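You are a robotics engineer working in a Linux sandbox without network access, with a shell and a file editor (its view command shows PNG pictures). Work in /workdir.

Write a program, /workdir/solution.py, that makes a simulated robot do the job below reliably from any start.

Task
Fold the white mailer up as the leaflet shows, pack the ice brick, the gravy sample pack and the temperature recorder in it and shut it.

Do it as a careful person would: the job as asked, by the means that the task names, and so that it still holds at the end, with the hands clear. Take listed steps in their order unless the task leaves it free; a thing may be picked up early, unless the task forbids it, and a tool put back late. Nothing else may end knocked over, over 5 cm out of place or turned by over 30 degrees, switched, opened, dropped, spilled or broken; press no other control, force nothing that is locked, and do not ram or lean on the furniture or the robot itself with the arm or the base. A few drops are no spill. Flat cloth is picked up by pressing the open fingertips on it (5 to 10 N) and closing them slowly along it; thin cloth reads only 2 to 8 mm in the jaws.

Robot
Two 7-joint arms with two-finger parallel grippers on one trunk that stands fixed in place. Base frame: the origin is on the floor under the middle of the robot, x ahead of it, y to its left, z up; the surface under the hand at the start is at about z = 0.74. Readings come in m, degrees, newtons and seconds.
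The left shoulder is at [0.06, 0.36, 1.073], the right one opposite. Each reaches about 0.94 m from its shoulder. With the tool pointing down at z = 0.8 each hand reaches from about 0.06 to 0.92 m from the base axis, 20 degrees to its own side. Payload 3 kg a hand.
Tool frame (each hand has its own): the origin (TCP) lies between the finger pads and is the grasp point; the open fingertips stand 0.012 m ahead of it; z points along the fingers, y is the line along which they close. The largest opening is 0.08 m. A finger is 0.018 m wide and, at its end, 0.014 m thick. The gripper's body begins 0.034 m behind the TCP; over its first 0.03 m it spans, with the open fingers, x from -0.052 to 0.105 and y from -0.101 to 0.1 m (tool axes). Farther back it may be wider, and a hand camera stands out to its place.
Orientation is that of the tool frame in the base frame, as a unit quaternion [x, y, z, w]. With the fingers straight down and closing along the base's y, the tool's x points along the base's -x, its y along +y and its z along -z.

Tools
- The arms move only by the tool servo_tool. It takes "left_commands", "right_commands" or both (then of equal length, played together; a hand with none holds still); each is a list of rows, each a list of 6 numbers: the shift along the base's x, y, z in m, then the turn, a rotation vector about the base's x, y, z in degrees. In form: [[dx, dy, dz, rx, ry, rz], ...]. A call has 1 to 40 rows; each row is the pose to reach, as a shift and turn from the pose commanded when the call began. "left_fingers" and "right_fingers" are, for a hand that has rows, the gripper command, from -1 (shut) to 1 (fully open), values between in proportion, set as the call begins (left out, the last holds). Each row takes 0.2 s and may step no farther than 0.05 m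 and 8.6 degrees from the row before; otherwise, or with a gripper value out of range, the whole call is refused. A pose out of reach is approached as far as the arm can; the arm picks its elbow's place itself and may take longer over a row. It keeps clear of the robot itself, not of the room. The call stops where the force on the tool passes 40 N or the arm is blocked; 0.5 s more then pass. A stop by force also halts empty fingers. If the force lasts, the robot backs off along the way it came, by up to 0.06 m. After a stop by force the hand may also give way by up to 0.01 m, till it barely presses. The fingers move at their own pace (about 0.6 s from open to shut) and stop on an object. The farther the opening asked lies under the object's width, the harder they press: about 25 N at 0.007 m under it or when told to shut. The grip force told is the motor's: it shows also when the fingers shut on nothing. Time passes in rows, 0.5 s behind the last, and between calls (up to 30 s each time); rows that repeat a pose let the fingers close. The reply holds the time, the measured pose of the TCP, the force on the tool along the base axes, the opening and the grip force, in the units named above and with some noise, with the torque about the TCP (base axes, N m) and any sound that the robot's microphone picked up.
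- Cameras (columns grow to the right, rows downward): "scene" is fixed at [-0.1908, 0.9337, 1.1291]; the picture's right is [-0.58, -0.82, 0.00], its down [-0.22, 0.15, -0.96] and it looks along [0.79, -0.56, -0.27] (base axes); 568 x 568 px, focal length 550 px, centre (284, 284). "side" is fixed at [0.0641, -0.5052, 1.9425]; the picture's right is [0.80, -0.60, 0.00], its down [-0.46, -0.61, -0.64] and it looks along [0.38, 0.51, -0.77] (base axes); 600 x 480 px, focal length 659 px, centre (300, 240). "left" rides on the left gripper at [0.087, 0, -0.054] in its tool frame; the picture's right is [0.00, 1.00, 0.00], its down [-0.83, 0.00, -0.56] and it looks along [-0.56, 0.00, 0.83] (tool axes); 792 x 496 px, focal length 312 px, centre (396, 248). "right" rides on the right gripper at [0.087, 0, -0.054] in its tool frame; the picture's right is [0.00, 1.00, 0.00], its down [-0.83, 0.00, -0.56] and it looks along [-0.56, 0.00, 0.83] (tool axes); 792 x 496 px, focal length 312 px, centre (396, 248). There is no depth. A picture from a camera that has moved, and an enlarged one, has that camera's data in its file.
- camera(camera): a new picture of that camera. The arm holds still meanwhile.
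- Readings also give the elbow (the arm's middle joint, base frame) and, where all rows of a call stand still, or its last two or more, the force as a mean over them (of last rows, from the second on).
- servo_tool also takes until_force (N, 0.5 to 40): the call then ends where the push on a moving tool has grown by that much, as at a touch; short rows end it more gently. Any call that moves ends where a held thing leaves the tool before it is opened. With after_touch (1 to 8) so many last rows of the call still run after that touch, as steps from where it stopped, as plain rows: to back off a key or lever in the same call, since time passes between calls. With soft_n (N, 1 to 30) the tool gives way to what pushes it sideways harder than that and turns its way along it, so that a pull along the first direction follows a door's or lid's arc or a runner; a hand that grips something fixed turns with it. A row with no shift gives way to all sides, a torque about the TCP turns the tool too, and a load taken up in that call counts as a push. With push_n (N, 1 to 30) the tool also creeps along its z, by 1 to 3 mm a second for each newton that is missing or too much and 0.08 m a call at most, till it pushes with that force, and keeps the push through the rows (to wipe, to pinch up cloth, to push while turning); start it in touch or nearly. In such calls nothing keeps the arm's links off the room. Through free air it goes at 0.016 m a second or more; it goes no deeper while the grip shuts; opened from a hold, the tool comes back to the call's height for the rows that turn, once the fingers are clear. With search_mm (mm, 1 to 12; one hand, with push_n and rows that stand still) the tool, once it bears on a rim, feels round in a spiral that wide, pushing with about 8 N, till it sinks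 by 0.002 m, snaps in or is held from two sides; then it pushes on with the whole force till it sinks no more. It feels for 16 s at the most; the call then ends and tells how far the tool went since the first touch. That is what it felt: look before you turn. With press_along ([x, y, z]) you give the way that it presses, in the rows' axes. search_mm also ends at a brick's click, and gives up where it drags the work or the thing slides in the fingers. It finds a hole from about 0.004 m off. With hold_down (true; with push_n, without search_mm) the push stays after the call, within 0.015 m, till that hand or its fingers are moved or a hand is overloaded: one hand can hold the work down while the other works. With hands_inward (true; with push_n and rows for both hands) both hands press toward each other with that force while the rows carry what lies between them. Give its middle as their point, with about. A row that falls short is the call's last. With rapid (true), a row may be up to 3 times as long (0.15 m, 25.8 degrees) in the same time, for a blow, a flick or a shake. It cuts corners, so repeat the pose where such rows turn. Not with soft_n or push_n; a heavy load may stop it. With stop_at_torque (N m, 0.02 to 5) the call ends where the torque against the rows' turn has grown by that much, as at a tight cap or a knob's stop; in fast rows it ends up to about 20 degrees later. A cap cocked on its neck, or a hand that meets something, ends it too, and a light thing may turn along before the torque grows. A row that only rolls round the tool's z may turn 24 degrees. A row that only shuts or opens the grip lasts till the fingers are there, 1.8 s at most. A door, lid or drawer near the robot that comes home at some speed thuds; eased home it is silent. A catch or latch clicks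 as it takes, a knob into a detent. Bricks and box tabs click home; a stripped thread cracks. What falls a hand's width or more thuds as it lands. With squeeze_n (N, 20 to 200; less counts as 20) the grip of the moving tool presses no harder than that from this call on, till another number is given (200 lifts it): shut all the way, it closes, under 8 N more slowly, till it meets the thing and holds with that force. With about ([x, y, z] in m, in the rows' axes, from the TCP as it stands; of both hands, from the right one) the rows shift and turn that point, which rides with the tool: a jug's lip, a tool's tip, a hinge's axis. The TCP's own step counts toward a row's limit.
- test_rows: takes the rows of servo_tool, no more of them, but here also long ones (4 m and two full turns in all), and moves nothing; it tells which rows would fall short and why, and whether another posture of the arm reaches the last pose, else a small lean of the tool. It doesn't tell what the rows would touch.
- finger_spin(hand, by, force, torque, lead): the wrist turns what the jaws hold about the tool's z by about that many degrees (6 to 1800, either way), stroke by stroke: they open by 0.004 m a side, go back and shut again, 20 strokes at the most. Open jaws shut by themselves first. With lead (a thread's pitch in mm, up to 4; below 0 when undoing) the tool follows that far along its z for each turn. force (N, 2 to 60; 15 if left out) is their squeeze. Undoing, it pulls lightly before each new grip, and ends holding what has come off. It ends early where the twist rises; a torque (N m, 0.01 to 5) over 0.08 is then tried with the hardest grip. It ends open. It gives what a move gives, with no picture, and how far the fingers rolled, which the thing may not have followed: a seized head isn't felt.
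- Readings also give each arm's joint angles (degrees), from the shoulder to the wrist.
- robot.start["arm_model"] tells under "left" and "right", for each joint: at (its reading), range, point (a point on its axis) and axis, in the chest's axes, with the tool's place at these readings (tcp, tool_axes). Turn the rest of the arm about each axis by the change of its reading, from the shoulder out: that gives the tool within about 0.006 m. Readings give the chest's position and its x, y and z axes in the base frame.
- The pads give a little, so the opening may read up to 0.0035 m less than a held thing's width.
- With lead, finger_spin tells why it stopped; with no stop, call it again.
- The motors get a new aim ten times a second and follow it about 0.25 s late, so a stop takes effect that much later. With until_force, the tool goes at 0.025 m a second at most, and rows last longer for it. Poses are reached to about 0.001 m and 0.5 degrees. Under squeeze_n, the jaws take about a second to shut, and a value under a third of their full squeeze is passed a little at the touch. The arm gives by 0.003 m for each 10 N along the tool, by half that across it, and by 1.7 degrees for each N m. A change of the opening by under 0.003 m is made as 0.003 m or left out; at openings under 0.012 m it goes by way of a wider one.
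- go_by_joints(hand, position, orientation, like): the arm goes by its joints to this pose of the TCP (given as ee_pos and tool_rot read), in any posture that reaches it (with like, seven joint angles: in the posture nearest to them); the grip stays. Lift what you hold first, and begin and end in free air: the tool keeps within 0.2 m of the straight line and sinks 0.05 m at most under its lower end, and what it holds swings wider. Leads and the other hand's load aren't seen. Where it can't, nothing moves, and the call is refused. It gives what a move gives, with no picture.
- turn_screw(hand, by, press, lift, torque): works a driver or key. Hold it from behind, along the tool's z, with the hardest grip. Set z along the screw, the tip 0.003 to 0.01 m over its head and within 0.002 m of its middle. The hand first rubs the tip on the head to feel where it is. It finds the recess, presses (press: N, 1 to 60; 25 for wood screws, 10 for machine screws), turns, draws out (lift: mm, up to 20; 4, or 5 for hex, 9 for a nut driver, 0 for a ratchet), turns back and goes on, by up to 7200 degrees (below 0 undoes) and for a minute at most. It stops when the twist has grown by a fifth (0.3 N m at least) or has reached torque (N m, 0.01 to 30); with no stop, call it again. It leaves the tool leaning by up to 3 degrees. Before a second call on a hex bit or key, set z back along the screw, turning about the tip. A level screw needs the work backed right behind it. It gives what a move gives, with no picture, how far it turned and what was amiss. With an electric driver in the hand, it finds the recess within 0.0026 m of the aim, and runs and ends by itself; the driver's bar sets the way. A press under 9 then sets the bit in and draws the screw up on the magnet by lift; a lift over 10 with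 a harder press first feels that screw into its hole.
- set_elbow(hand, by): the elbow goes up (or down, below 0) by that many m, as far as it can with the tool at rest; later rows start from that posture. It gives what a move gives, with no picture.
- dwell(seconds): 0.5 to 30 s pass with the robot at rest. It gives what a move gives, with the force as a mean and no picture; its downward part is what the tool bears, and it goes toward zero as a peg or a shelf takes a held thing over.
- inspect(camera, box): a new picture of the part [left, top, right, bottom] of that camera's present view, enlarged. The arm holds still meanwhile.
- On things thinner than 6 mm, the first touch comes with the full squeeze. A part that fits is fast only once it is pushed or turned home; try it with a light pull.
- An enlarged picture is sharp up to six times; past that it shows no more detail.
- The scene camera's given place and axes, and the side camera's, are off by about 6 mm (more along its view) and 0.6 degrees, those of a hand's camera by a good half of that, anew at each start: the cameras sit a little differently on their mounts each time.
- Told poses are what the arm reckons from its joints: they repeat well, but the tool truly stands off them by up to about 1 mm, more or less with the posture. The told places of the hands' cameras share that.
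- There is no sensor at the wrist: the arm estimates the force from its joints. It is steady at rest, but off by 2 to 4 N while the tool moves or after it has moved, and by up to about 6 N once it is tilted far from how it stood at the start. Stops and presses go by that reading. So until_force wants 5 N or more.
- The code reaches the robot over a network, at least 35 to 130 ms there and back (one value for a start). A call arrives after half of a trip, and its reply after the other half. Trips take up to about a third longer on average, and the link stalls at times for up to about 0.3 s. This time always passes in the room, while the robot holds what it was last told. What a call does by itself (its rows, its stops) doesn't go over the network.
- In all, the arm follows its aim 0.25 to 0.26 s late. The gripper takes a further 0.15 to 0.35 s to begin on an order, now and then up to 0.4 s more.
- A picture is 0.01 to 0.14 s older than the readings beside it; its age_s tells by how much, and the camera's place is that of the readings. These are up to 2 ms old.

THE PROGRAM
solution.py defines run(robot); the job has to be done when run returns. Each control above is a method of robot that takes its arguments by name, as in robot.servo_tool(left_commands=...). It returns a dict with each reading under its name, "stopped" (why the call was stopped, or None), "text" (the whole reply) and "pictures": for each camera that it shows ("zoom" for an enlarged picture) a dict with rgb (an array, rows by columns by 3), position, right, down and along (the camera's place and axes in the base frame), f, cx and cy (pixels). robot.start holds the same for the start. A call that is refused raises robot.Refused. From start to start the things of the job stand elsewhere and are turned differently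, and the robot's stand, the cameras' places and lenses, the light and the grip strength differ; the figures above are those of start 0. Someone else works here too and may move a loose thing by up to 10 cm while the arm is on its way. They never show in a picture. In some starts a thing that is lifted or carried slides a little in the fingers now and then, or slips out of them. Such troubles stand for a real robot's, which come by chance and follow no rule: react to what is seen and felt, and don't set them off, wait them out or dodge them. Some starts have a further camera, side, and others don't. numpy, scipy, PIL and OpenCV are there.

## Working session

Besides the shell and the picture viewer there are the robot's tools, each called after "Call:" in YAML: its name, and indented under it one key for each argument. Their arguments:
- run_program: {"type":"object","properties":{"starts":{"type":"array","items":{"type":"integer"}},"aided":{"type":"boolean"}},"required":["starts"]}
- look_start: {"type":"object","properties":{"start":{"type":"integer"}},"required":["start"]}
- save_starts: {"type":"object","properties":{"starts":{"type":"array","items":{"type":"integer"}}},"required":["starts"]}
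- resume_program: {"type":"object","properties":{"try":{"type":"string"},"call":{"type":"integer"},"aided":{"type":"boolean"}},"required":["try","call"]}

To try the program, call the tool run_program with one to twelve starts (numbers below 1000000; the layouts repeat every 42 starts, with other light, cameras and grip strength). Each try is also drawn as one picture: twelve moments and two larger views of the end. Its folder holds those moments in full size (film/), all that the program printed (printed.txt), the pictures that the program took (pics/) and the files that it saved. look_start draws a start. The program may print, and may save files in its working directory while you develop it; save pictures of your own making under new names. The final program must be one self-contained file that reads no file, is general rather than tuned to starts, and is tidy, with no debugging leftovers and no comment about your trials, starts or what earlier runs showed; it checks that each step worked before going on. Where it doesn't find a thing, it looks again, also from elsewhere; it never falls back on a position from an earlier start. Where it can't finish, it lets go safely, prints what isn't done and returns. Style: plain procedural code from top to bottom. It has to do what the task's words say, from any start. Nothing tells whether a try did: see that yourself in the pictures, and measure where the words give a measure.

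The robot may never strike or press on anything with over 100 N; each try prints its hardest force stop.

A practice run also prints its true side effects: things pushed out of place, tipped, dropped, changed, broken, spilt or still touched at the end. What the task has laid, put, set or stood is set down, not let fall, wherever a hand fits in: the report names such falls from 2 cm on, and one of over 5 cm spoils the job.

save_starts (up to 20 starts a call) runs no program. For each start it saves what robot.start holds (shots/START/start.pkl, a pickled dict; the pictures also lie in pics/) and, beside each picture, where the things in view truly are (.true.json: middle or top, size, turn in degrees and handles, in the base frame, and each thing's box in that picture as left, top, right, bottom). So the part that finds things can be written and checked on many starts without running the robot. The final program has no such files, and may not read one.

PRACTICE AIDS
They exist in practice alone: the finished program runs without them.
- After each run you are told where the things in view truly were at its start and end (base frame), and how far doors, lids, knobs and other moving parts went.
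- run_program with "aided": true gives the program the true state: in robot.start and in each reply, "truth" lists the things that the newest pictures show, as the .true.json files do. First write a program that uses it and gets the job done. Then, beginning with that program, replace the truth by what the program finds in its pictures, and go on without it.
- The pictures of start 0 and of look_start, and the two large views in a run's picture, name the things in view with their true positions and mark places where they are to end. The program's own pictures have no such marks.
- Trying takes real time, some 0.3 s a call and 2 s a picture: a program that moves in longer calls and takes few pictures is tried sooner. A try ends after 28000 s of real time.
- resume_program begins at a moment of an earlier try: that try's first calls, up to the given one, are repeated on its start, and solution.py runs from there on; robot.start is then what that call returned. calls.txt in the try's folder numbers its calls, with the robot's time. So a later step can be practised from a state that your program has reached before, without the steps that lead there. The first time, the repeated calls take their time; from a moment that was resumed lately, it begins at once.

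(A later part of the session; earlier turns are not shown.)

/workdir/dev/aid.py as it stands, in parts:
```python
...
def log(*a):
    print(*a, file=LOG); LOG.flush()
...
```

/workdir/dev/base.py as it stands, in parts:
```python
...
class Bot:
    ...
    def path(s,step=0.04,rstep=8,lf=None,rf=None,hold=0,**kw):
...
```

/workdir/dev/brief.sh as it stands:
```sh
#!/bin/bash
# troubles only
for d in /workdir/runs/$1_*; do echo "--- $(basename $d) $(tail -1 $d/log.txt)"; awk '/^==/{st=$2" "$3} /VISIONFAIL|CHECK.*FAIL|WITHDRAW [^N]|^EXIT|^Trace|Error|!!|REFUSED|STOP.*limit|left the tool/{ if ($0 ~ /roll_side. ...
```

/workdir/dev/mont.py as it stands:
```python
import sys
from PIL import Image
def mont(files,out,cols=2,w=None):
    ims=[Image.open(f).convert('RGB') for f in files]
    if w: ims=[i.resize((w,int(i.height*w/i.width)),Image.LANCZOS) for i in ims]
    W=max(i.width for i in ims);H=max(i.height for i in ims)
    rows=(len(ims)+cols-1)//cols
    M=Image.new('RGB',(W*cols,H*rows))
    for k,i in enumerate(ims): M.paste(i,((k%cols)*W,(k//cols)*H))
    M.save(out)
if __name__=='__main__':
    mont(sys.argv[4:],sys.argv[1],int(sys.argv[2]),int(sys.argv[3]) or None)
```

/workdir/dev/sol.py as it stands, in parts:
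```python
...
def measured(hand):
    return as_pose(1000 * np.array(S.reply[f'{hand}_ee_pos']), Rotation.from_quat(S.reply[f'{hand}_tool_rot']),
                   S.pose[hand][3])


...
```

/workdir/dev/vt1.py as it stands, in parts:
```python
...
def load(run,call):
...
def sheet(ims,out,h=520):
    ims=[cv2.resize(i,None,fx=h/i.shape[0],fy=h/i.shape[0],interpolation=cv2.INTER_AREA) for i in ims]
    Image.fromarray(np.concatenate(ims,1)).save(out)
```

```bash
cd /workdir
cat > dev/seg.sh <<'EOF'
#!/bin/bash
# seg.sh RUN_startN fromcall tocall
awk -v a=$2 -v b=$3 '{ if (match($0,/^ #[0-9]+/)) n=substr($0,3,RLENGTH-2)+0; if (n>=a && n<=b) print }' /workdir/runs/$1/log.txt | grep -v ' camer ' | sed -E 's/ tilt0//; s/ moved\[[^]]*\]//; s/stopped in //; s/ servo / /; s/<[a-z_]+:[0-9]+//; s/the force on the tool //; s/ \(the readings.*//; s/approached as far as the arm can: //' | cut -c1-${W:-170}
EOF
chmod +x dev/seg.sh; echo S13; dev/seg.sh 078_start13 312 338; echo S1; W=260 dev/seg.sh 078_start1 72 86
```

```text
S13
 #312 751s release_front:972 r5 m[-58.1 -69.6 53.7] F[-0.1 1.3 -2.1] g40.2/0 j[23,31,17,123,-22,27,-32]
 #313 753s release_front:973 r5 m[-58.7 -69.7 163.5] F[0.1 0.9 -1.1] g40.3/0 j[18,17,23,125,-13,39,-39]
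 #314 754s go_home:357 l7 m[-74.7 339.9 299.7] F[0.7 -2. 0.8] g79.5/0 j[-15,-21,7,146,3,55,-101]
 #315 756s go_by mind_posture:350 l [-23, -22, 14, 146, 6, 56, -103] e[-0.1 -0.3 0.4] 
 #316 758s look:648 r9 m[9.5 -176.9 299.3] F[0.6 1. -1.8] g80.0/0 j[8,4,20,118,-2,58,-61]
V r VISIONFAIL a0.03/220 6s at[545. 80.3 0.1] err[12. 162.3 9.1] tilt87 front=88/89
 #318 766s look:648 r5 m[9.3 -216.3 389.6] F[-0.7 1.6 -1.4] g80.0/0 j[6,-3,18,113,1,70,-66]
V r VISIONFAIL a0.03/214 9s at[545. 80.3 0.1] err[12. 203.3 10.1] tilt86 front=88/89
 #320 776s look:648 r10 m[-120.9 -155.7 389.7] F[-0.3 0.2 -1.3] g80.0/0 j[8,-19,27,128,9,69,0]
V r VISIONFAIL a0.07/234 7s at[545. 80.3 0.1] err[275. 311.3 -176.9] tilt120 front=88
WITHDRAW Setback('the mailer is not to be made out')
 #322 785s withdraw:413 l5 m[-74.6 339.9 299.5] F[-0.8 -0.2 1.3] g79.5/0 j[-23,-22,14,146,6,56,-103] heard: thud
 #323 786s withdraw:415 l1 m[-74.6 340. 299.5] F[-0.8 -0.2 1.3] g79.5/0 j[-23,-22,14,146,6,56,-103]
 #324 787s withdraw:413 r5 m[-120.7 -155.8 389.5] F[-0.5 0.2 -1.5] g80.0/0 j[8,-19,27,128,9,69,0]
 #325 788s withdraw:415 r1 m[-120.8 -155.8 389.5] F[-0.4 0.2 -1.5] g80.0/0 j[8,-19,27,128,9,69,0]
 #326 791s go_home:357 r11 m[-76.3 -501.6 299.5] F[1.1 0.9 -0.7] g80.0/0 j[4,-21,-12,146,-5,56,-94]
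 #327 792s go_by mind_posture:350 r [-20, -22, 12, 146, 5, 55, -102] e[-0.3 0.2 0. ] 
 #328 793s go_by mind_posture:350 r [-24, -22, 16, 146, 7, 55, -104] e[-0.2 0.4 0.2] 
 #329 795s look:648 l7 m[10.3 175. 299.5] F[-2. 0.8 0.1] g79.5/0 j[-15,-6,27,129,3,56,-80]
V l VISIONFAIL a0.03/220 6s at[545. 80.3 0.1] err[169. 241.3 168.1] front=88
 #331 802s look:648 l5 m[10.1 215. 390.2] F[-0.8 -0.6 0.2] g79.5/0 j[-20,-12,26,122,6,69,-87]
V l VISIONFAIL a0.04/217 8s at[545. 80.3 0.1] err[169. 241.3 168.1] front=88
 #333 812s look:648 l10 m[-120.3 155.2 389.6] F[-0.2 0.3 0.7] g79.5/0 j[-21,-38,33,140,20,74,-29]
 #334 813s go_by mind_posture:350 l [-11, -35, 25, 140, 15, 72, -24] e[-0.5 -0.1 -0.5] 
V l VISIONFAIL a0.03/224 7s at[545. 80.3 0.1] err[169. 241.3 168.1] front=88
WITHDRAW Setback('the mailer is not to be made out')
 #336 822s withdraw:413 l5 m[-120.1 155.3 389.6] F[-1.6 -0.1 1.4] g79.5/0 j[-11,-35,25,140,15,73,-24]
 #337 822s withdraw:415 l1 m[-120.1 155.3 389.6] F[-1.7 -0.1 1.4] g79.5/0 j[-11,-35,25,140,15,73,-24]
 #338 825s go_home:357 l10 m[-74.6 340.1 299.5] F[-1. -0.6 -0.1] g79.5/0 j[-8,-21,0,146,0,55,-98]
S1
 #72 161s go_home:357 r14 m[163.9 -600. 300.1] F[-1.3 -0.5 0.4] g79.9/0 j[-2,-21,-6,146,-3,55,-96]
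 #73 162s go_by mind_posture:350 r [-22, -22, 14, 146, 6, 55, -103] e[0. -0.4 -0.5] 
 #74 164s look:648 l4 m[-27. 173.4 300.4] F[1.2 0.2 -0.1] g79.9/0 j[-17,-28,14,150,8,57,-99]
V l ok a0.99/297 0s at[434.5 201.1 -11.9] err[-0.5 1.1 0.1]
 #76 168s pinch_front:947 l13 m[-80.4 70.5 98.9] F[0.5 0.9 0. ] g79.9/0 j[-27,-2,58,170,68,-2,-139]
 #77 169s pinch_front:948 l5 m[-71.1 70.6 54.7] F[-0.5 -0.1 0.2] g79.9/0 j[-32,23,57,166,62,-24,-143]
 #78 171s pinch_front:949 l5 m[-70.1 70.3 57.8] F[-0.6 1.9 10.2] g2.5/40 j[-32,22,58,166,62,-24,-143]
 #79 173s pinch_front:958 l3 m[-65.5 73.7 58.9] F[-4.3 -0.1 8.9] g2.5/40 j[-18,20,46,154,102,-17,-181] STOP row 3 (left hand): passed its limit at 40 N
WITHDRAW Setback('row 3 (left hand): passed its limit at 40 N
 #80 174s withdraw:413 r5 m[163.1 -600.5 299.6] F[-0.8 -1.1 -1.3] g79.9/0 j[-22,-22,14,146,6,55,-103]
 #81 175s withdraw:415 r1 m[163.1 -600.6 299.6] F[-0.8 -1.3 -1.3] g79.9/0 j[-22,-22,14,146,6,55,-103]
 #82 176s go_home:357 r3 m[162.3 -599.6 301.1] F[-0.4 -1.2 -0.4] g79.9/0 j[-22,-22,14,146,6,56,-103]
 #83 179s release_front:972 l5 m[-65.3 73. 58.1] F[0.1 0.6 -0.7] g79.9/0 j[-17,20,45,154,101,-17,-180]
 #84 180s release_front:973 l5 m[-65.4 73.6 139.7] F[1.1 -0.4 -0.9] g79.9/0 j[-58,24,85,149,125,-33,-209] !! left hand out of reach, row 4 (row 4: joint 6, 7 at its end (1 is at the shoulder); short by 0.006 m and 0.0 degrees)
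 #85 182s withdraw:413 l5 m[-65.2 73. 139.7] F[0.2 -0.9 -0.8] g79.9/0 j[-58,24,85,149,124,-33,-209]
 #86 182s withdraw:415 l6 m[-67.8 71.9 144.9] F[-0.4 0.2 -0.4] g79.9/0 j[-61,23,88,149,125,-32,-209] !! left hand out of reach, row 1 (row 1: joint 6, 7 at its end (1 is at the shoulder); short by 0.009 m and 1.0 degrees)
```

```bash
cd /workdir && dev/seg.sh 078_start13 296 312; ls runs/078_start13/film; python3 - <<'EOF'
exec(open('/workdir/dev/vt1.py').read())
import glob
for f in sorted(glob.glob('/workdir/runs/078_start13/views/*'))[-11:-6]:
    c=int(os.path.basename(f)[:4]); v,p,fo,b,j=load('078_start13',c); print(c,j[-14:],p,b['truth']['white mailer']['tilt'] if p is not None else None)
EOF
```

```text
 #296 720s roll_side:1328 l5 m[-2.7 95.2 44. ] F[-1.6 1.2 1.7] g12.3/0 j[43,29,-15,128,18,24,14] heard: click, click
 #297 723s roll_side:1329 l11 m[-2.5 95.5 38.1] F[-2.4 3.2 13.9] g9.5/3 j[43,30,-15,128,18,23,13]
 #298 725s roll_side:1330 l5 m[-3.5 95.2 43.6] F[-0.7 0.2 1. ] g39.5/0 j[43,29,-15,128,18,24,13]
 #299 728s roll_side:1332 l12 m[-2.5 94. 37.4] F[-5.4 0.2 17.1] g39.5/0 j[42,30,-14,128,18,23,13]
 #300 730s roll_side:1337 l7 m[-13.5 95.3 134.1] F[-1.1 -0.1 -2.6] g39.5/0 j[47,16,-20,132,10,34,20]
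 #301 734s look:648 l18 m[11. 175.2 299.9] F[-2.1 -1.5 0.8] g79.5/0 j[43,-3,-25,127,-2,56,-71]
 #302 736s go_by mind_posture:350 l [13, -3, 5, 127, 0, 56, -72] e[0.2 0.1 0. ] 
 #303 737s go_by mind_posture:350 l [-2, -3, 19, 127, 1, 56, -73] e[-0. -0. 0.1] 
V l ok a0.91/151 2s at[542. 28.5 0.1] err[-2. -0.5 0.1] back=90/89 Lo=92 Lt=88 Li=92/90
CHECK side_is_locked True
== 11 stand_for_packing () after call 304 t=736.7
 #305 741s go_home:357 l8 m[-72. 391.7 299.8] F[-2.2 -2.3 1.7] g79.5/0 j[-10,-21,2,146,1,55,-99]
 #306 742s go_by mind_posture:350 l [-22, -22, 14, 146, 6, 56, -103] e[-0.4 0.2 -0.1] 
 #307 743s carry:998 r5 m[-58.1 -70. 60.6] F[0.2 1.6 -1.5] g2.2/44 j[23,30,17,123,-22,28,-33]
 #308 744s carry:1001 r2 m[-57.7 -69.8 53.8] F[0. 1.3 -2.1] g2.2/44 j[23,31,17,123,-22,27,-33]
 #309 746s look:648 l7 m[10.1 174.9 299.9] F[-2.9 1.1 0.1] g79.5/0 j[-17,-6,28,129,3,56,-80]
 #310 747s go_by mind_posture:350 l [-9, -5, 21, 129, 2, 56, -80] e[0.1 0. -0.4] 
V l ok a0.92/149 2s at[545. 80.3 0.1] err[-2. -0.7 0.1] back=90/89
 #312 751s release_front:972 r5 m[-58.1 -69.6 53.7] F[-0.1 1.3 -2.1] g40.2/0 j[23,31,17,123,-22,27,-32]
00_0s.png
01_42s.png
02_64s.png
03_98s.png
04_143s.png
05_210s.png
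06_261s.png
07_368s.png
08_521s.png
09_685s.png
10_766s.png
11_872s.png
304 /354_left.json [544.  29.  -0.] 0
311 /361_left.json [547.  81.   0.] 0
317 367_right.json [533. -82.  -9.] 87
319 370_right.json [ 533. -123.  -10.] 86
321 372_right.json [ 270. -231.  177.] 120
```

```bash
cd /workdir && python3 dev/mont.py pics/a.png 3 520 runs/078_start13/pics/361_left.png runs/078_start13/pics/367_right.png runs/078_start13/film/10_766s.png; grep -A3 -E "^31[3-6] " runs/078_start13/calls.txt | head
```

```text
313 752.6 s servo_tool
314 754.5 s servo_tool
315 755.6 s go_by_joints
316 757.9 s servo_tool
317 758.0 s camera
318 765.5 s servo_tool
319 765.6 s camera
```

View /workdir/pics/a.png

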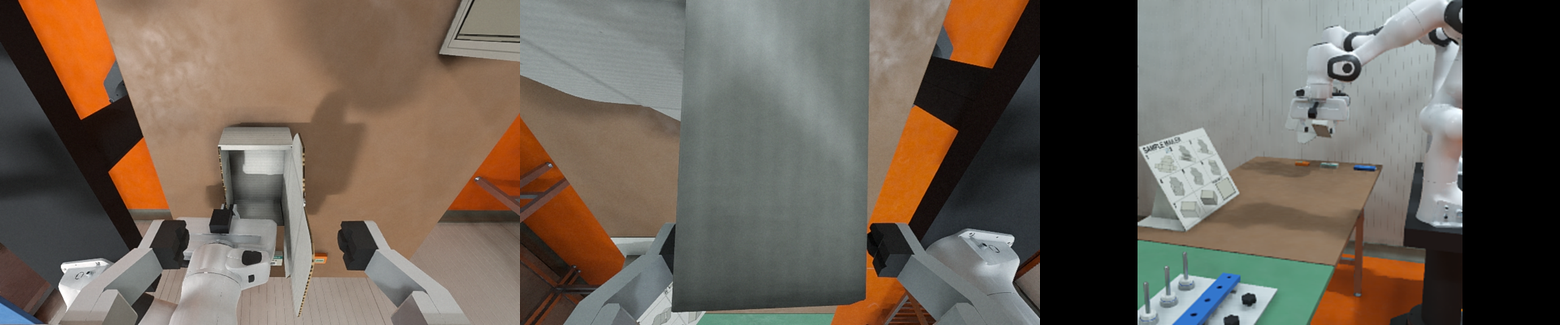

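```bash
cd /workdir && python3 - <<'EOF'
exec(open('/workdir/dev/vt1.py').read())
for c in (317,319):
    v,p,fo,b,j=load('078_start13',c); print(measured('right'))
    for n,t in b['truth'].items():
        if n in('white mailer','white mailer front wall','white mailer right outer wall','white mailer back wall','white mailer lid','white mailer right lid wing'): print(n,np.array(t.get('centre',[0,0,0]))*1000,t.get('yaw'),t.get('tilt'),t.get('now'))
a=np.array(Image.open('/workdir/runs/078_start13/film/10_766s.png').convert('RGB')); print(a.shape)
k=a.shape[0]/325; a=a[int(60*k):int(160*k),int(130*k):int(230*k)]
sheet([cv2.resize(a,None,fx=4,fy=4,interpolation=cv2.INTER_CUBIC),np.array(Image.open('/workdir/runs/078_start13/pics/370_right.png').convert('RGB'))],'/workdir/pics/a.png',560)
EOF
```

```text
[ 554.8  -96.6 1039.3   90.    -0.1   -0.1]
white mailer [533. -82. 941.] -99.0 87 None
white mailer right outer wall [ 559. -142. 1023.] None None 89.6
white mailer front wall [569. -36. 978.] None None 89.1
white mailer back wall [ 566. -132.  908.] None None 89.5
white mailer right lid wing [ 647. -207. 1003.] None None 0.8
white mailer lid [ 657. -141.  912.] None None -1.5
[ 554.7 -136.  1129.6   90.    -0.1   -0.1]
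white mailer [ 533. -123. 1030.] -100.0 86 None
white mailer right outer wall [ 558. -182. 1113.] None None 89.6
white mailer front wall [ 569.  -77. 1067.] None None 89.1
white mailer back wall [ 565. -175.  999.] None None 89.5
white mailer right lid wing [ 646. -247. 1096.] None None 0.8
white mailer lid [ 657. -184. 1003.] None None -1.5
(400, 640, 3)
```

View /workdir/pics/a.png

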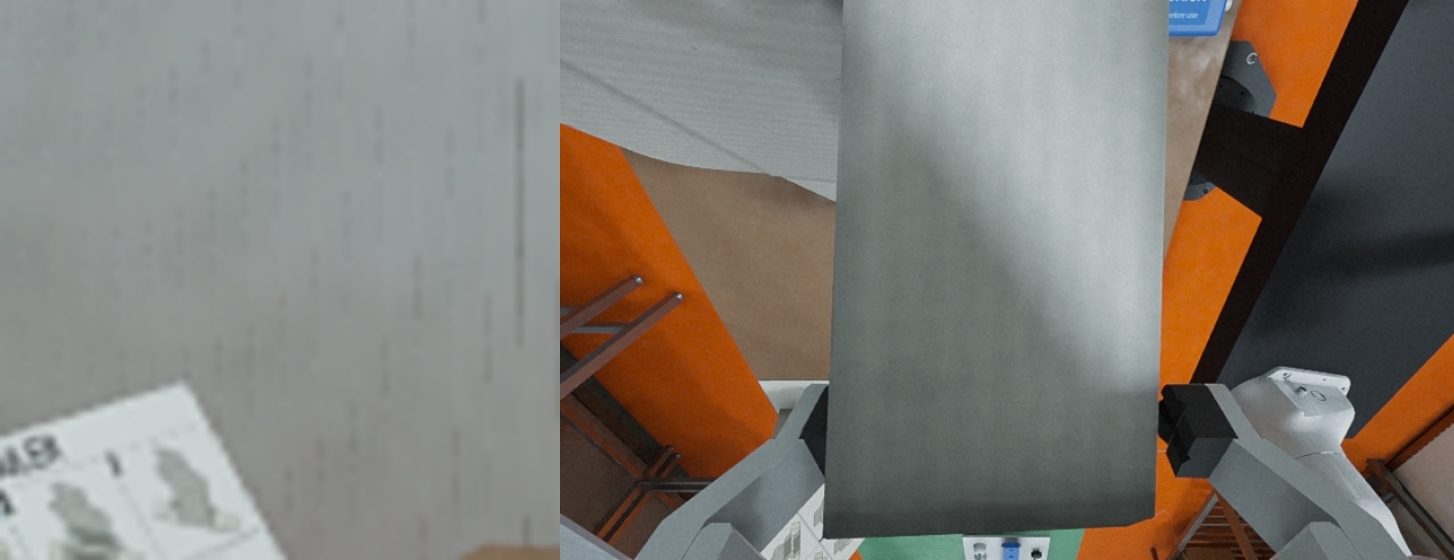

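```bash
cd /workdir && echo S5; dev/seg.sh 078_start5 160 177; echo; for s in 2 3 6 8; do grep -E "fold_back:(1200|1201)" runs/078_start$s/log.txt | sed -E 's/ servo / /' | cut -c1-130; done; echo S14;  dev/seg.sh 078_start14 296 312; echo S6; dev/seg.sh 078_start6 259 290 | grep -v "r5 " | cut -c1-120
```

```text
S5
 #160 345s release_front:973 l5 m[-71.8 67.7 169.9] F[0. -1. -0.1] g79.6/0 j[-20,8,33,139,8,28,-149]
 #161 349s press:374 l17 m[0.4 199. 25.5] F[1.3 -3.3 1.7] g79.6/0 j[-9,54,23,86,-13,56,-139]
 #162 351s press:377 l5 m[0.5 199.6 17.3] F[0.1 -1.8 2.8] g79.6/0 j[-9,55,23,86,-13,55,-139]
 #163 353s press:382 l8 m[0.5 199.6 16.8] F[-3.6 -1.1 20.6] g79.6/0 j[-9,55,23,86,-13,55,-139]
 #164 355s press:384 l7 m[0.5 199.5 16.8] F[2.4 -4.9 18.1] g79.6/0 j[-9,54,23,86,-13,55,-139]
 #165 359s look:648 r15 m[9.6 -175.6 300.8] F[1.4 1.8 0.3] g80.1/0 j[-29,-16,79,126,19,59,14]
 #166 360s go_by mind_posture:350 r [-4, -5, 56, 127, 5, 56, 24] e[-0.2 -0.5 0.1] 
 #167 362s go_by mind_posture:350 r [24, -3, 29, 127, 2, 56, 27] e[-0.3 0.3 0. ] 
 #168 363s go_by mind_posture:350 r [24, -3, 29, 127, 2, 56, 27] e[-0.6 -0.1 0.3] 
 #169 364s go_by mind_posture:350 r [24, -3, 29, 127, 2, 56, 27] e[-0.6 -0.1 0.2] 
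V r ok a0.70/199 3s at[530.7 128. -65.3] err[0.7 -1. -0.3] front=60/61 back=95/46
 #171 370s fold_back:1198 r15 m[174.8 -129.7 250.4] F[1.7 3.9 -0.3] g49.9/0 j[6,13,6,128,68,84,38]
 #172 373s fold_back:1199 r12 m[102.5 40.1 136.8] F[1.1 -1.7 4.3] g49.9/0 j[14,48,10,90,70,74,45]
 #173 376s fold_back:1200 r20 m[44.6 44.4 93.3] F[-0.9 2.7 9.5] g49.9/0 j[33,45,2,92,54,50,62] STOP row 14 (right hand): passed its limit at 43 N
WITHDRAW Setback('row 14 (right hand): passed its limit at 43 N
 #174 378s withdraw:413 r5 m[43.8 44.3 92.4] F[-1.5 1.2 10.6] g49.9/0 j[33,45,2,92,54,50,62]
 #175 380s withdraw:415 r6 m[101.6 41.7 154.1] F[1.1 5.5 -2.7] g49.9/0 j[29,37,-1,95,50,57,63]
 #176 381s go_home:357 r26 m[95.1 40.5 252.6] F[-1. 2. 0.7] g49.9/0 j[29,30,-1,92,46,66,70] STOP row 5 (left hand): passed its limit at 42 N
 #177 383s withdraw:413 r5 m[93.9 39.9 250.9] F[-0.1 0.6 0.7] g49.9/0 j[29,30,-1,93,46,66,70]

 #142 325s fold_back:1200 r33 m[25.7 40.3 56.6] F[-0.7 -2.4 3.1] g50.0/1 j[59,51,-21,88,43,46,80]
 #143 329s fold_back:1201 r19 m[16.8 40.7 44.9] F[-5.6 -4.5 22.2] g50.0/0 j[58,52,-20,86,44,46,79]
 #115 276s fold_back:1200 r33 m[24.7 40.7 56.9] F[2.3 -3. 5.6] g49.9/0 j[58,45,-18,97,42,42,77]
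 #116 280s fold_back:1201 r19 m[15.8 40.8 45. ] F[-9. -3.1 22.1] g49.9/0 j[57,47,-17,96,43,41,76]
 #137 311s fold_back:1200 r33 m[25.7 40.6 56.6] F[-0.9 -3. 3.7] g49.6/0 j[59,51,-21,88,44,47,79]
 #138 316s fold_back:1201 r19 m[16.3 41.1 44.8] F[-8.8 -5.7 22.1] g49.6/0 j[58,52,-20,86,45,46,79]
 #151 350s fold_back:1200 r33 m[23.9 41.1 57. ] F[0. -2.7 4.5] g49.8/0 j[54,49,-17,89,40,45,80]
 #152 354s fold_back:1201 r19 m[15.9 41.9 45.2] F[-6.7 -3.5 24.6] g50.1/0 j[54,51,-16,88,40,44,79]
S14
 #296 743s roll_side:1311 l25 m[-5. 221. 71.7] F[2.3 0.6 -1.5] g46.0/0 j[-19,27,18,132,66,49,-59]
 #297 747s roll_side:1312 l16 m[-4.4 97.3 82.1] F[3.6 3.1 -1.9] g46.0/0 j[-10,28,26,130,76,40,-56]
 #298 751s roll_side:1313 l15 m[-4.8 78.3 47.9] F[0.9 -0.1 2. ] g46.0/1 j[40,29,-11,128,14,24,18]
 #299 753s roll_side:1314 l7 m[-4.7 83.6 44.7] F[1.3 -0.8 2.9] g34.3/0 j[39,29,-11,128,14,24,18]
 #300 755s roll_side:1315 l6 m[-4.7 87.1 43.3] F[1.2 -1.5 0.4] g26.9/0 j[39,29,-11,128,13,23,18]
 #301 756s roll_side:1316 l6 m[-4.3 94.3 44.9] F[1.5 4.4 4.2] g9.0/44 j[39,28,-11,129,13,23,17] STOP row 3 (left hand): passed its limit at 40 N
WITHDRAW Setback('row 3 (left hand): passed its limit at 40 N
 #302 759s withdraw:413 l5 m[-5.3 90.3 43.1] F[0.1 0.2 0.6] g39.8/0 j[39,29,-11,129,14,23,17]
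 #303 761s withdraw:415 l6 m[-6.5 90.6 133.5] F[1.4 -0.2 -1.6] g39.8/0 j[42,16,-15,131,8,33,21]
 #304 765s go_home:357 l18 m[-74.1 385.1 298.7] F[-0.2 -0.5 -1.5] g39.8/0 j[36,-28,-42,145,-22,59,-81]
 #305 767s go_by mind_posture:350 l [15, -23, -23, 146, -10, 56, -91] e[0. 0.1 -0.1] 
 #306 768s go_by mind_posture:350 l [-6, -21, -2, 146, -1, 55, -98] e[0. 0.3 -0.3] 
 #307 769s go_by mind_posture:350 l [-22, -22, 13, 146, 6, 55, -103] e[0.1 0. -0.3] 
 #308 771s release_front:972 r5 m[-60.7 -69.3 53.8] F[-1.4 0.8 0.3] g39.6/0 j[20,27,15,130,-21,23,-38]
 #309 773s release_front:973 r5 m[-60.7 -68.8 163.5] F[0.2 0.5 -0.9] g39.6/0 j[14,12,23,132,-10,36,-46]
 #310 777s go_home:357 r15 m[-76. -448.4 300.5] F[-2.1 0.1 1. ] g39.6/0 j[-3,-21,-5,146,-2,56,-97]
 #311 778s go_by mind_posture:350 r [-23, -22, 14, 146, 6, 56, -104] e[0. 0. -0.2] 
 #312 781s look:648 l8 m[10.5 174.2 299.4] F[0.1 0. -0.2] g79.8/0 j[-11,-4,28,127,2,56,-74]
S6
 #259 660s dwell roll_side:1319 g2.5 g18.3
 #260 661s roll_side:1321 r4 m[-5.5 -91.2 42.9] F[-0.5 2.3 -1.1] g26.5/1 j[58,39,-17,111,20,33,28]
 #261 663s roll_side:1322 r6 m[-4.7 -94.6 44.4] F[-1.2 1. 4.3] g9.0/25 j[58,38,-17,111,20,33,28]
 #263 668s roll_side:1329 r11 m[-3.7 -93.9 39.9] F[-5.5 -1.2 15.1] g10.5/5 j[57,39,-16,111,20,32,28]
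 #265 672s roll_side:1329 r11 m[-4. -93.8 40. ] F[-5.3 -3.2 15.3] g10.5/5 j[57,39,-16,111,20,32,28]
 #267 676s roll_side:1329 r11 m[-4.2 -94.1 40.3] F[-4.7 -2.5 15.2] g9.0/25 j[57,39,-16,111,19,32,28]
 #269 681s roll_side:1329 r11 m[-4.2 -93.9 40.1] F[-3.6 -0.2 14.1] g11.1/6 j[57,39,-16,111,19,32,28]
 #271 686s roll_side:1329 r11 m[-4. -94. 40.] F[-2.2 -2.5 11.9] g10.5/6 j[57,39,-16,111,19,32,28]
 #273 690s roll_side:1329 r11 m[-3.3 -94. 40.3] F[-3.4 -2.8 11.5] g9.0/25 j[57,39,-16,111,19,32,29]
 #275 696s roll_side:1329 r11 m[-3.8 -93.8 39.9] F[-4.8 -1.7 13. ] g12.4/0 j[57,39,-16,111,19,32,29]
 #277 701s roll_side:1329 r11 m[-4.1 -94. 39.9] F[-3.7 -2.4 14.5] g10.5/4 j[57,39,-16,111,19,32,29]
 #279 704s roll_side:1337 r7 m[-14.8 -94.9 134.3] F[-0.9 -0.5 0.2] g39.7/0 j[61,27,-20,115,14,41,32]
 #280 708s look:648 r18 m[9.9 -175.3 300.4] F[0.4 -0.1 -0.1] g79.6/0 j[50,7,-17,115,2,59,-58]
 #281 710s go_by mind_posture:350 r [23, 6, 11, 115, -1, 58, -55] e[-0.3 -0.6 0.2] 
 #282 711s go_by mind_posture:350 r [15, 7, 19, 115, -2, 58, -54] e[-0.2 0.1 -0.1] 
V r ok a0.84/178 3s at[530.3 135.1 -0.3] err[-0.7 0.1 -0.3] tilt1 back=85/86 Lo?=50/45 Lfe?=90/87 Lw?=0/6 Ro=92 Rt=23 Ri
CHECK side_is_locked FAILED
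 #284 720s nudge_back:1292 r25 m[133.9 -231.8 213.8] F[-2.9 0.3 -2.4] g0.0/19 j[-4,31,15,108,81,67,44]
 #285 722s nudge_back:1293 r7 m[133.9 -85.2 213.4] F[-2.3 -2.2 -1.8] g0.0/20 j[6,38,20,99,86,54,47]
 #286 724s nudge_back:1294 r9 m[69.9 -84. 226.6] F[-1. -0.5 -0.7] g0.0/20 j[5,29,23,112,92,53,42]
 #287 729s nudge_back:1295 r18 m[120.2 -172.5 217.7] F[-3.5 -1.4 -1. ] g0.0/20 j[-1,31,18,108,84,61,44]
 #288 730s nudge_back:1296 r2 m[121.1 -252.1 218.5] F[-1.4 0. -0.8] g0.0/19 j[-7,28,15,112,80,68,43]
 #289 735s roll_side:1311 r23 m[-5.8 -220.9 72.1] F[-0.9 -1.7 -0.8] g46.2/0 j[1,29,21,129,85,39,-59]
 #290 739s roll_side:1312 r16 m[-5.1 -96.4 82.3] F[-1.4 -2.9 -1.1] g46.2/0 j[11,35,26,119,89,29,-53]
```

```bash
cd /workdir && python3 - <<'EOF'
import glob,re
for d in sorted(glob.glob('runs/078_*'),key=lambda d:int(d.split('start')[1])):
    L=open(d+'/log.txt').read().split('\n'); o=d[9:]+' '; last=''; st=''
    for i,l in enumerate(L):
        if l.startswith('=='): st=l.split()[2]
        if l.startswith('V '):
            m=re.search(r'back\??=(\S+)',l)
            if m: last=m[1]
            if st=='shut_lid' and 'tuck=' in l: o+=' |'+' '.join(re.findall(r' a\d\.\d\d|(?:lid|tuck|Lw|Rw)=\S+',l))
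        if 'nudge_back:1292' in l: o+=' N'
        if 'roll_side:1311' in l: o+=f' [B{last}'; n=0;b=0
        if 'roll_side:1321' in l: b+=1
        if 'roll_side:1329' in l: n+=1
        if 'roll_side' in l and 'click' in l: o+=' '+'c'*l.count('click')+('o' if ':1328' in l else 'p')
        if 'roll_side:1337' in l: o+=f' bites{b} n{n}]'
    print(o)
EOF
grep -h "^V" runs/078_*/log.txt | python3 -c "
import sys,re,numpy as np
for l in sys.stdin:
    m=re.search(r'a(\d\.\d\d)/(\d+).*moved\[([^]]*)\] err\[([^]]*)\]',l)
    if not m or 'FAIL' in l: continue
    e=np.array(m[4].split(),float); mv=np.array(m[3].split(),float)
    bad=[x for x in re.findall(r'(\w+)=(-?\d+)/(-?\d+)',l) if abs(int(x[1])-int(x[2]))>7]
    if np.abs(e).max()>3 or bad or 8<np.abs(mv).max()<40: print(re.sub(r' \w+\?=\S+','',l.strip())[:170])
"
```

```text
start1 
start2  N [B81/81 ccp bites1 n1] [B90/88 cco bites1 n1] | a0.96 lid=86/91 tuck=89/88 Lw=91 Rw=91/93
start3  N [B83/83 ccp bites1 n1] [B90/88 cco bites0 n1] | a0.93 lid=86/91 tuck=89/88 Lw=91 Rw=91/93
start5 
start6  N [B81/82 bites1 n8] N [B85/86 ccp bites0 n2] [B90/88 cco bites1 n1] | a0.95 lid=86/91 tuck=82/88 Lw=91 Rw=91/93
start8  N [B79/81 ccp bites0 n1] [B90/89 cco bites0 n1] | a0.92 lid=87/92 tuck=89/88 Lw=91 Rw=91/94
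start9  N [B83/83 cco bites0 n1] [B90/88 ccp bites0 n1] | a0.92 lid=86/92 tuck=89/88 Lw=33 Rw=91/94 | a0.92 lid=88/92 tuck=89/88 Lw=32 Rw=91/94 | a0.93 lid=88/92 tuck=89/88 Lw=33 Rw=91/94
start11  N [B81/81 ccp bites1 n1] [B90/88 cco bites1 n1] | a0.92 lid=86/91 tuck=89/88 Lw=91 Rw=91/94
start13  N [B80/81 ccp bites0 n1] [B90/88 cco bites0 n1]
start14  N [B82/83 cco bites0 n1] [B90/88 [B88/88 ccp bites0 n1] | a0.87 lid=88/91 tuck=89/88 Lw=34 Rw=91/94 | a0.87 lid=87/92 tuck=89/88 Lw=37 Rw=91/94 | a0.84 lid=88/92 tuck=89/88 Lw=34 Rw=91/94
start15  N [B83/83 cco bites1 n1] [B90/88 cco bites0 n1] | a0.88 lid=90/91 tuck=78/88 Lw=34 Rw=91/94 | a0.93 lid=87/92 tuck=89/88 Lw=35 Rw=91/94 | a0.95 lid=87/92 tuck=89/88 Lw=33 Rw=91/94
start16  N [B83/84 cco bites0 n1] [B90/88 cco bites0 n1] | a0.88 lid=90/91 tuck=78/88 Lw=91 Rw=91/94 | a0.93 lid=88/92 tuck=89/88 Lw=35 Rw=91/94 | a0.90 lid=88/92 tuck=89/88 Lw=34 Rw=91/94
V l ok a0.90/213 4s at[545.9 32.3 0. ] moved[0.7 3.2 0.4] err[-0.1 3.3 0. ] tilt0 back=83/83 Lbe=84 Lfe=89/86
V r ok a0.84/170 3s at[554.1 84.3 -1.9] moved[1.3 2.5 -0.2] err[1.1 3.3 0.1] tilt0 back=90/89 lid=0/0
V r ok a0.78/181 3s at[553.8 84.6 -1.7] moved[-0.2 0.9 0.3] err[0.8 3.6 0.3] tilt0 lid=2/-0 Rw=90/94
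V r ok a0.92/219 2s at[554.4 84.3 -1.8] moved[0.6 -0.3 -0.1] err[1.4 3.3 0.2] tilt0
V l ok a0.87/221 3s at[543.5 31.9 0.6] moved[-0.9 0.7 0.4] err[-0.5 -1.1 0.6] tilt0 front=88/88 back=88/88 Lo=90/90 Lt=15/69 Li=59/109
V r ok a0.99/296 7s at[539.5 206.1 -12.1] moved[29.5 6.1 -12.1] err[4.5 2.1 -0.1] tilt0
V r ok a0.88/161 3s at[551.6 85.4 0.6] moved[0.8 -0.3 0.6] err[0.6 1.4 0.6] tilt0 lid=90/91 tuck=78/88 Lw=34 Rw=91/94
V r ok a0.99/315 8s at[475.1 165. -23.3] moved[-34.9 -35. -23.3] err[2.1 0. -0.3] tilt0
V r ok a0.88/167 4s at[536.3 84. -0.1] moved[0.5 -0.4 0.5] err[-0.7 2. -0.1] tilt0 lid=90/91 tuck=78/88 Lw=91 Rw=91/94
V r ok a0.99/315 11s at[549.9 173.5 -31.7] moved[39.9 -26.5 -31.7] err[1.9 -2.5 0.3] tilt0
V l ok a0.76/240 3s at[546.3 42.9 0. ] moved[1.3 12.9 0. ] err[0.3 0.9 0. ] tilt0 back=90/88
V r ok a0.76/175 4s at[553.1 82.2 -2.7] moved[1.8 0.4 -1.5] err[3.1 1.2 -1.7] tilt0 back=90/89 lid=0/0
V r ok a0.98/305 13s at[536.9 145.2 64.6] moved[26.9 -54.8 64.6] err[-4.1 2.2 0.6] tilt0
V r ok a0.87/235 4s at[528.7 138.6 0.1] moved[-0.9 2.1 0.1] err[-1.3 3.6 0.1] tilt1 back=81/81 Rbe=80 Rfe=89/88
V r ok a0.65/180 3s at[549.3 85.1 -2.2] moved[-0. 1.2 0. ] err[-0.7 3.1 -0.2] tilt0 lid=1/-0 Rw=90/93
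V r ok a0.99/301 8s at[476.2 173.5 10.5] moved[-33.8 -26.5 10.5] err[6.2 5.5 -0.5] tilt0
V r ok a0.73/92 0s at[468.7 163.6 10.8] moved[-2.8 -3.9 -0. ] err[-1.3 -4.4 -0.2] tilt0
V r ok a0.70/199 3s at[530.7 128. -65.3] moved[4.7 -11.1 -0.6] err[0.7 -1. -0.3] tilt0 front=60/61 back=95/46
V r ok a0.75/293 5s at[529.4 119.4 -63.3] moved[-1.3 -8.6 2. ] err[-1.6 -0.6 -0.3] tilt4 back=63/66 lid=-33/-34 Lbe=10 Rbe=-1/-0
V r ok a0.74/283 10s at[513.5 190.3 -68.1] moved[-11.7 49. -3.4] err[1.5 0.3 -0.1] tilt2 back=66/68 lid=1/-53 Lbe=4 Rbe=-0/-0
V r ok a0.65/268 7s at[507.3 209.8 -72.9] moved[-15.7 69.7 -8.2] err[1.3 -0.2 0.1] tilt2 back=78/68 lid=-5/-57 Lbe=-9 Rbe=-11/-0
V r ok a0.84/178 3s at[530.3 135.1 -0.3] moved[0.6 0.5 -0. ] err[-0.7 0.1 -0.3] tilt1 back=85/86 Ro=92 Rt=23 Ri=41/108
V r ok a0.97/286 5s at[503.4 188.4 29.1] moved[-6.6 -11.6 29.1] err[-4.6 0.4 1.1] tilt0
V r ok a0.99/252 2s at[532.4 123.9 -65.2] moved[7.6 -15.8 -0.4] err[-1.6 -1.1 -0.2] tilt0 front=61/61 back=46/46
V r ok a0.92/234 4s at[529.4 141.6 0. ] moved[0.4 3.9 0.1] err[-1.6 3.6 0. ] tilt1 back=79/80 Rbe=77 Rfe=88/87
V r ok a0.65/167 2s at[547. 83.8 -0.3] moved[0.1 3.8 -0.2] err[-1. 3.8 -0.3] tilt0 back=90/89 lid=-1/-1
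V r ok a0.70/177 1s at[546.9 83.5 -0.4] moved[-0.1 -0.4 -0.1] err[-1.1 3.5 -0.4] tilt0 lid=1/1 tuck=56/56
V r ok a0.70/177 3s at[546.8 83.5 -0.4] moved[-0.1 0. -0.1] err[-1.2 3.5 -0.4] tilt0 back=90/90 lid=1/1
V r ok a0.74/182 3s at[546.6 83.9 0.1] moved[-0.2 0.5 0.6] err[-0.4 3.9 0.1] tilt0 lid=0/-1 Rw=93/94
V r ok a0.99/315 6s at[585.9 170.9 -46.5] moved[75.9 -29.1 -46.5] err[-2.1 -7.1 0.5] tilt0
```

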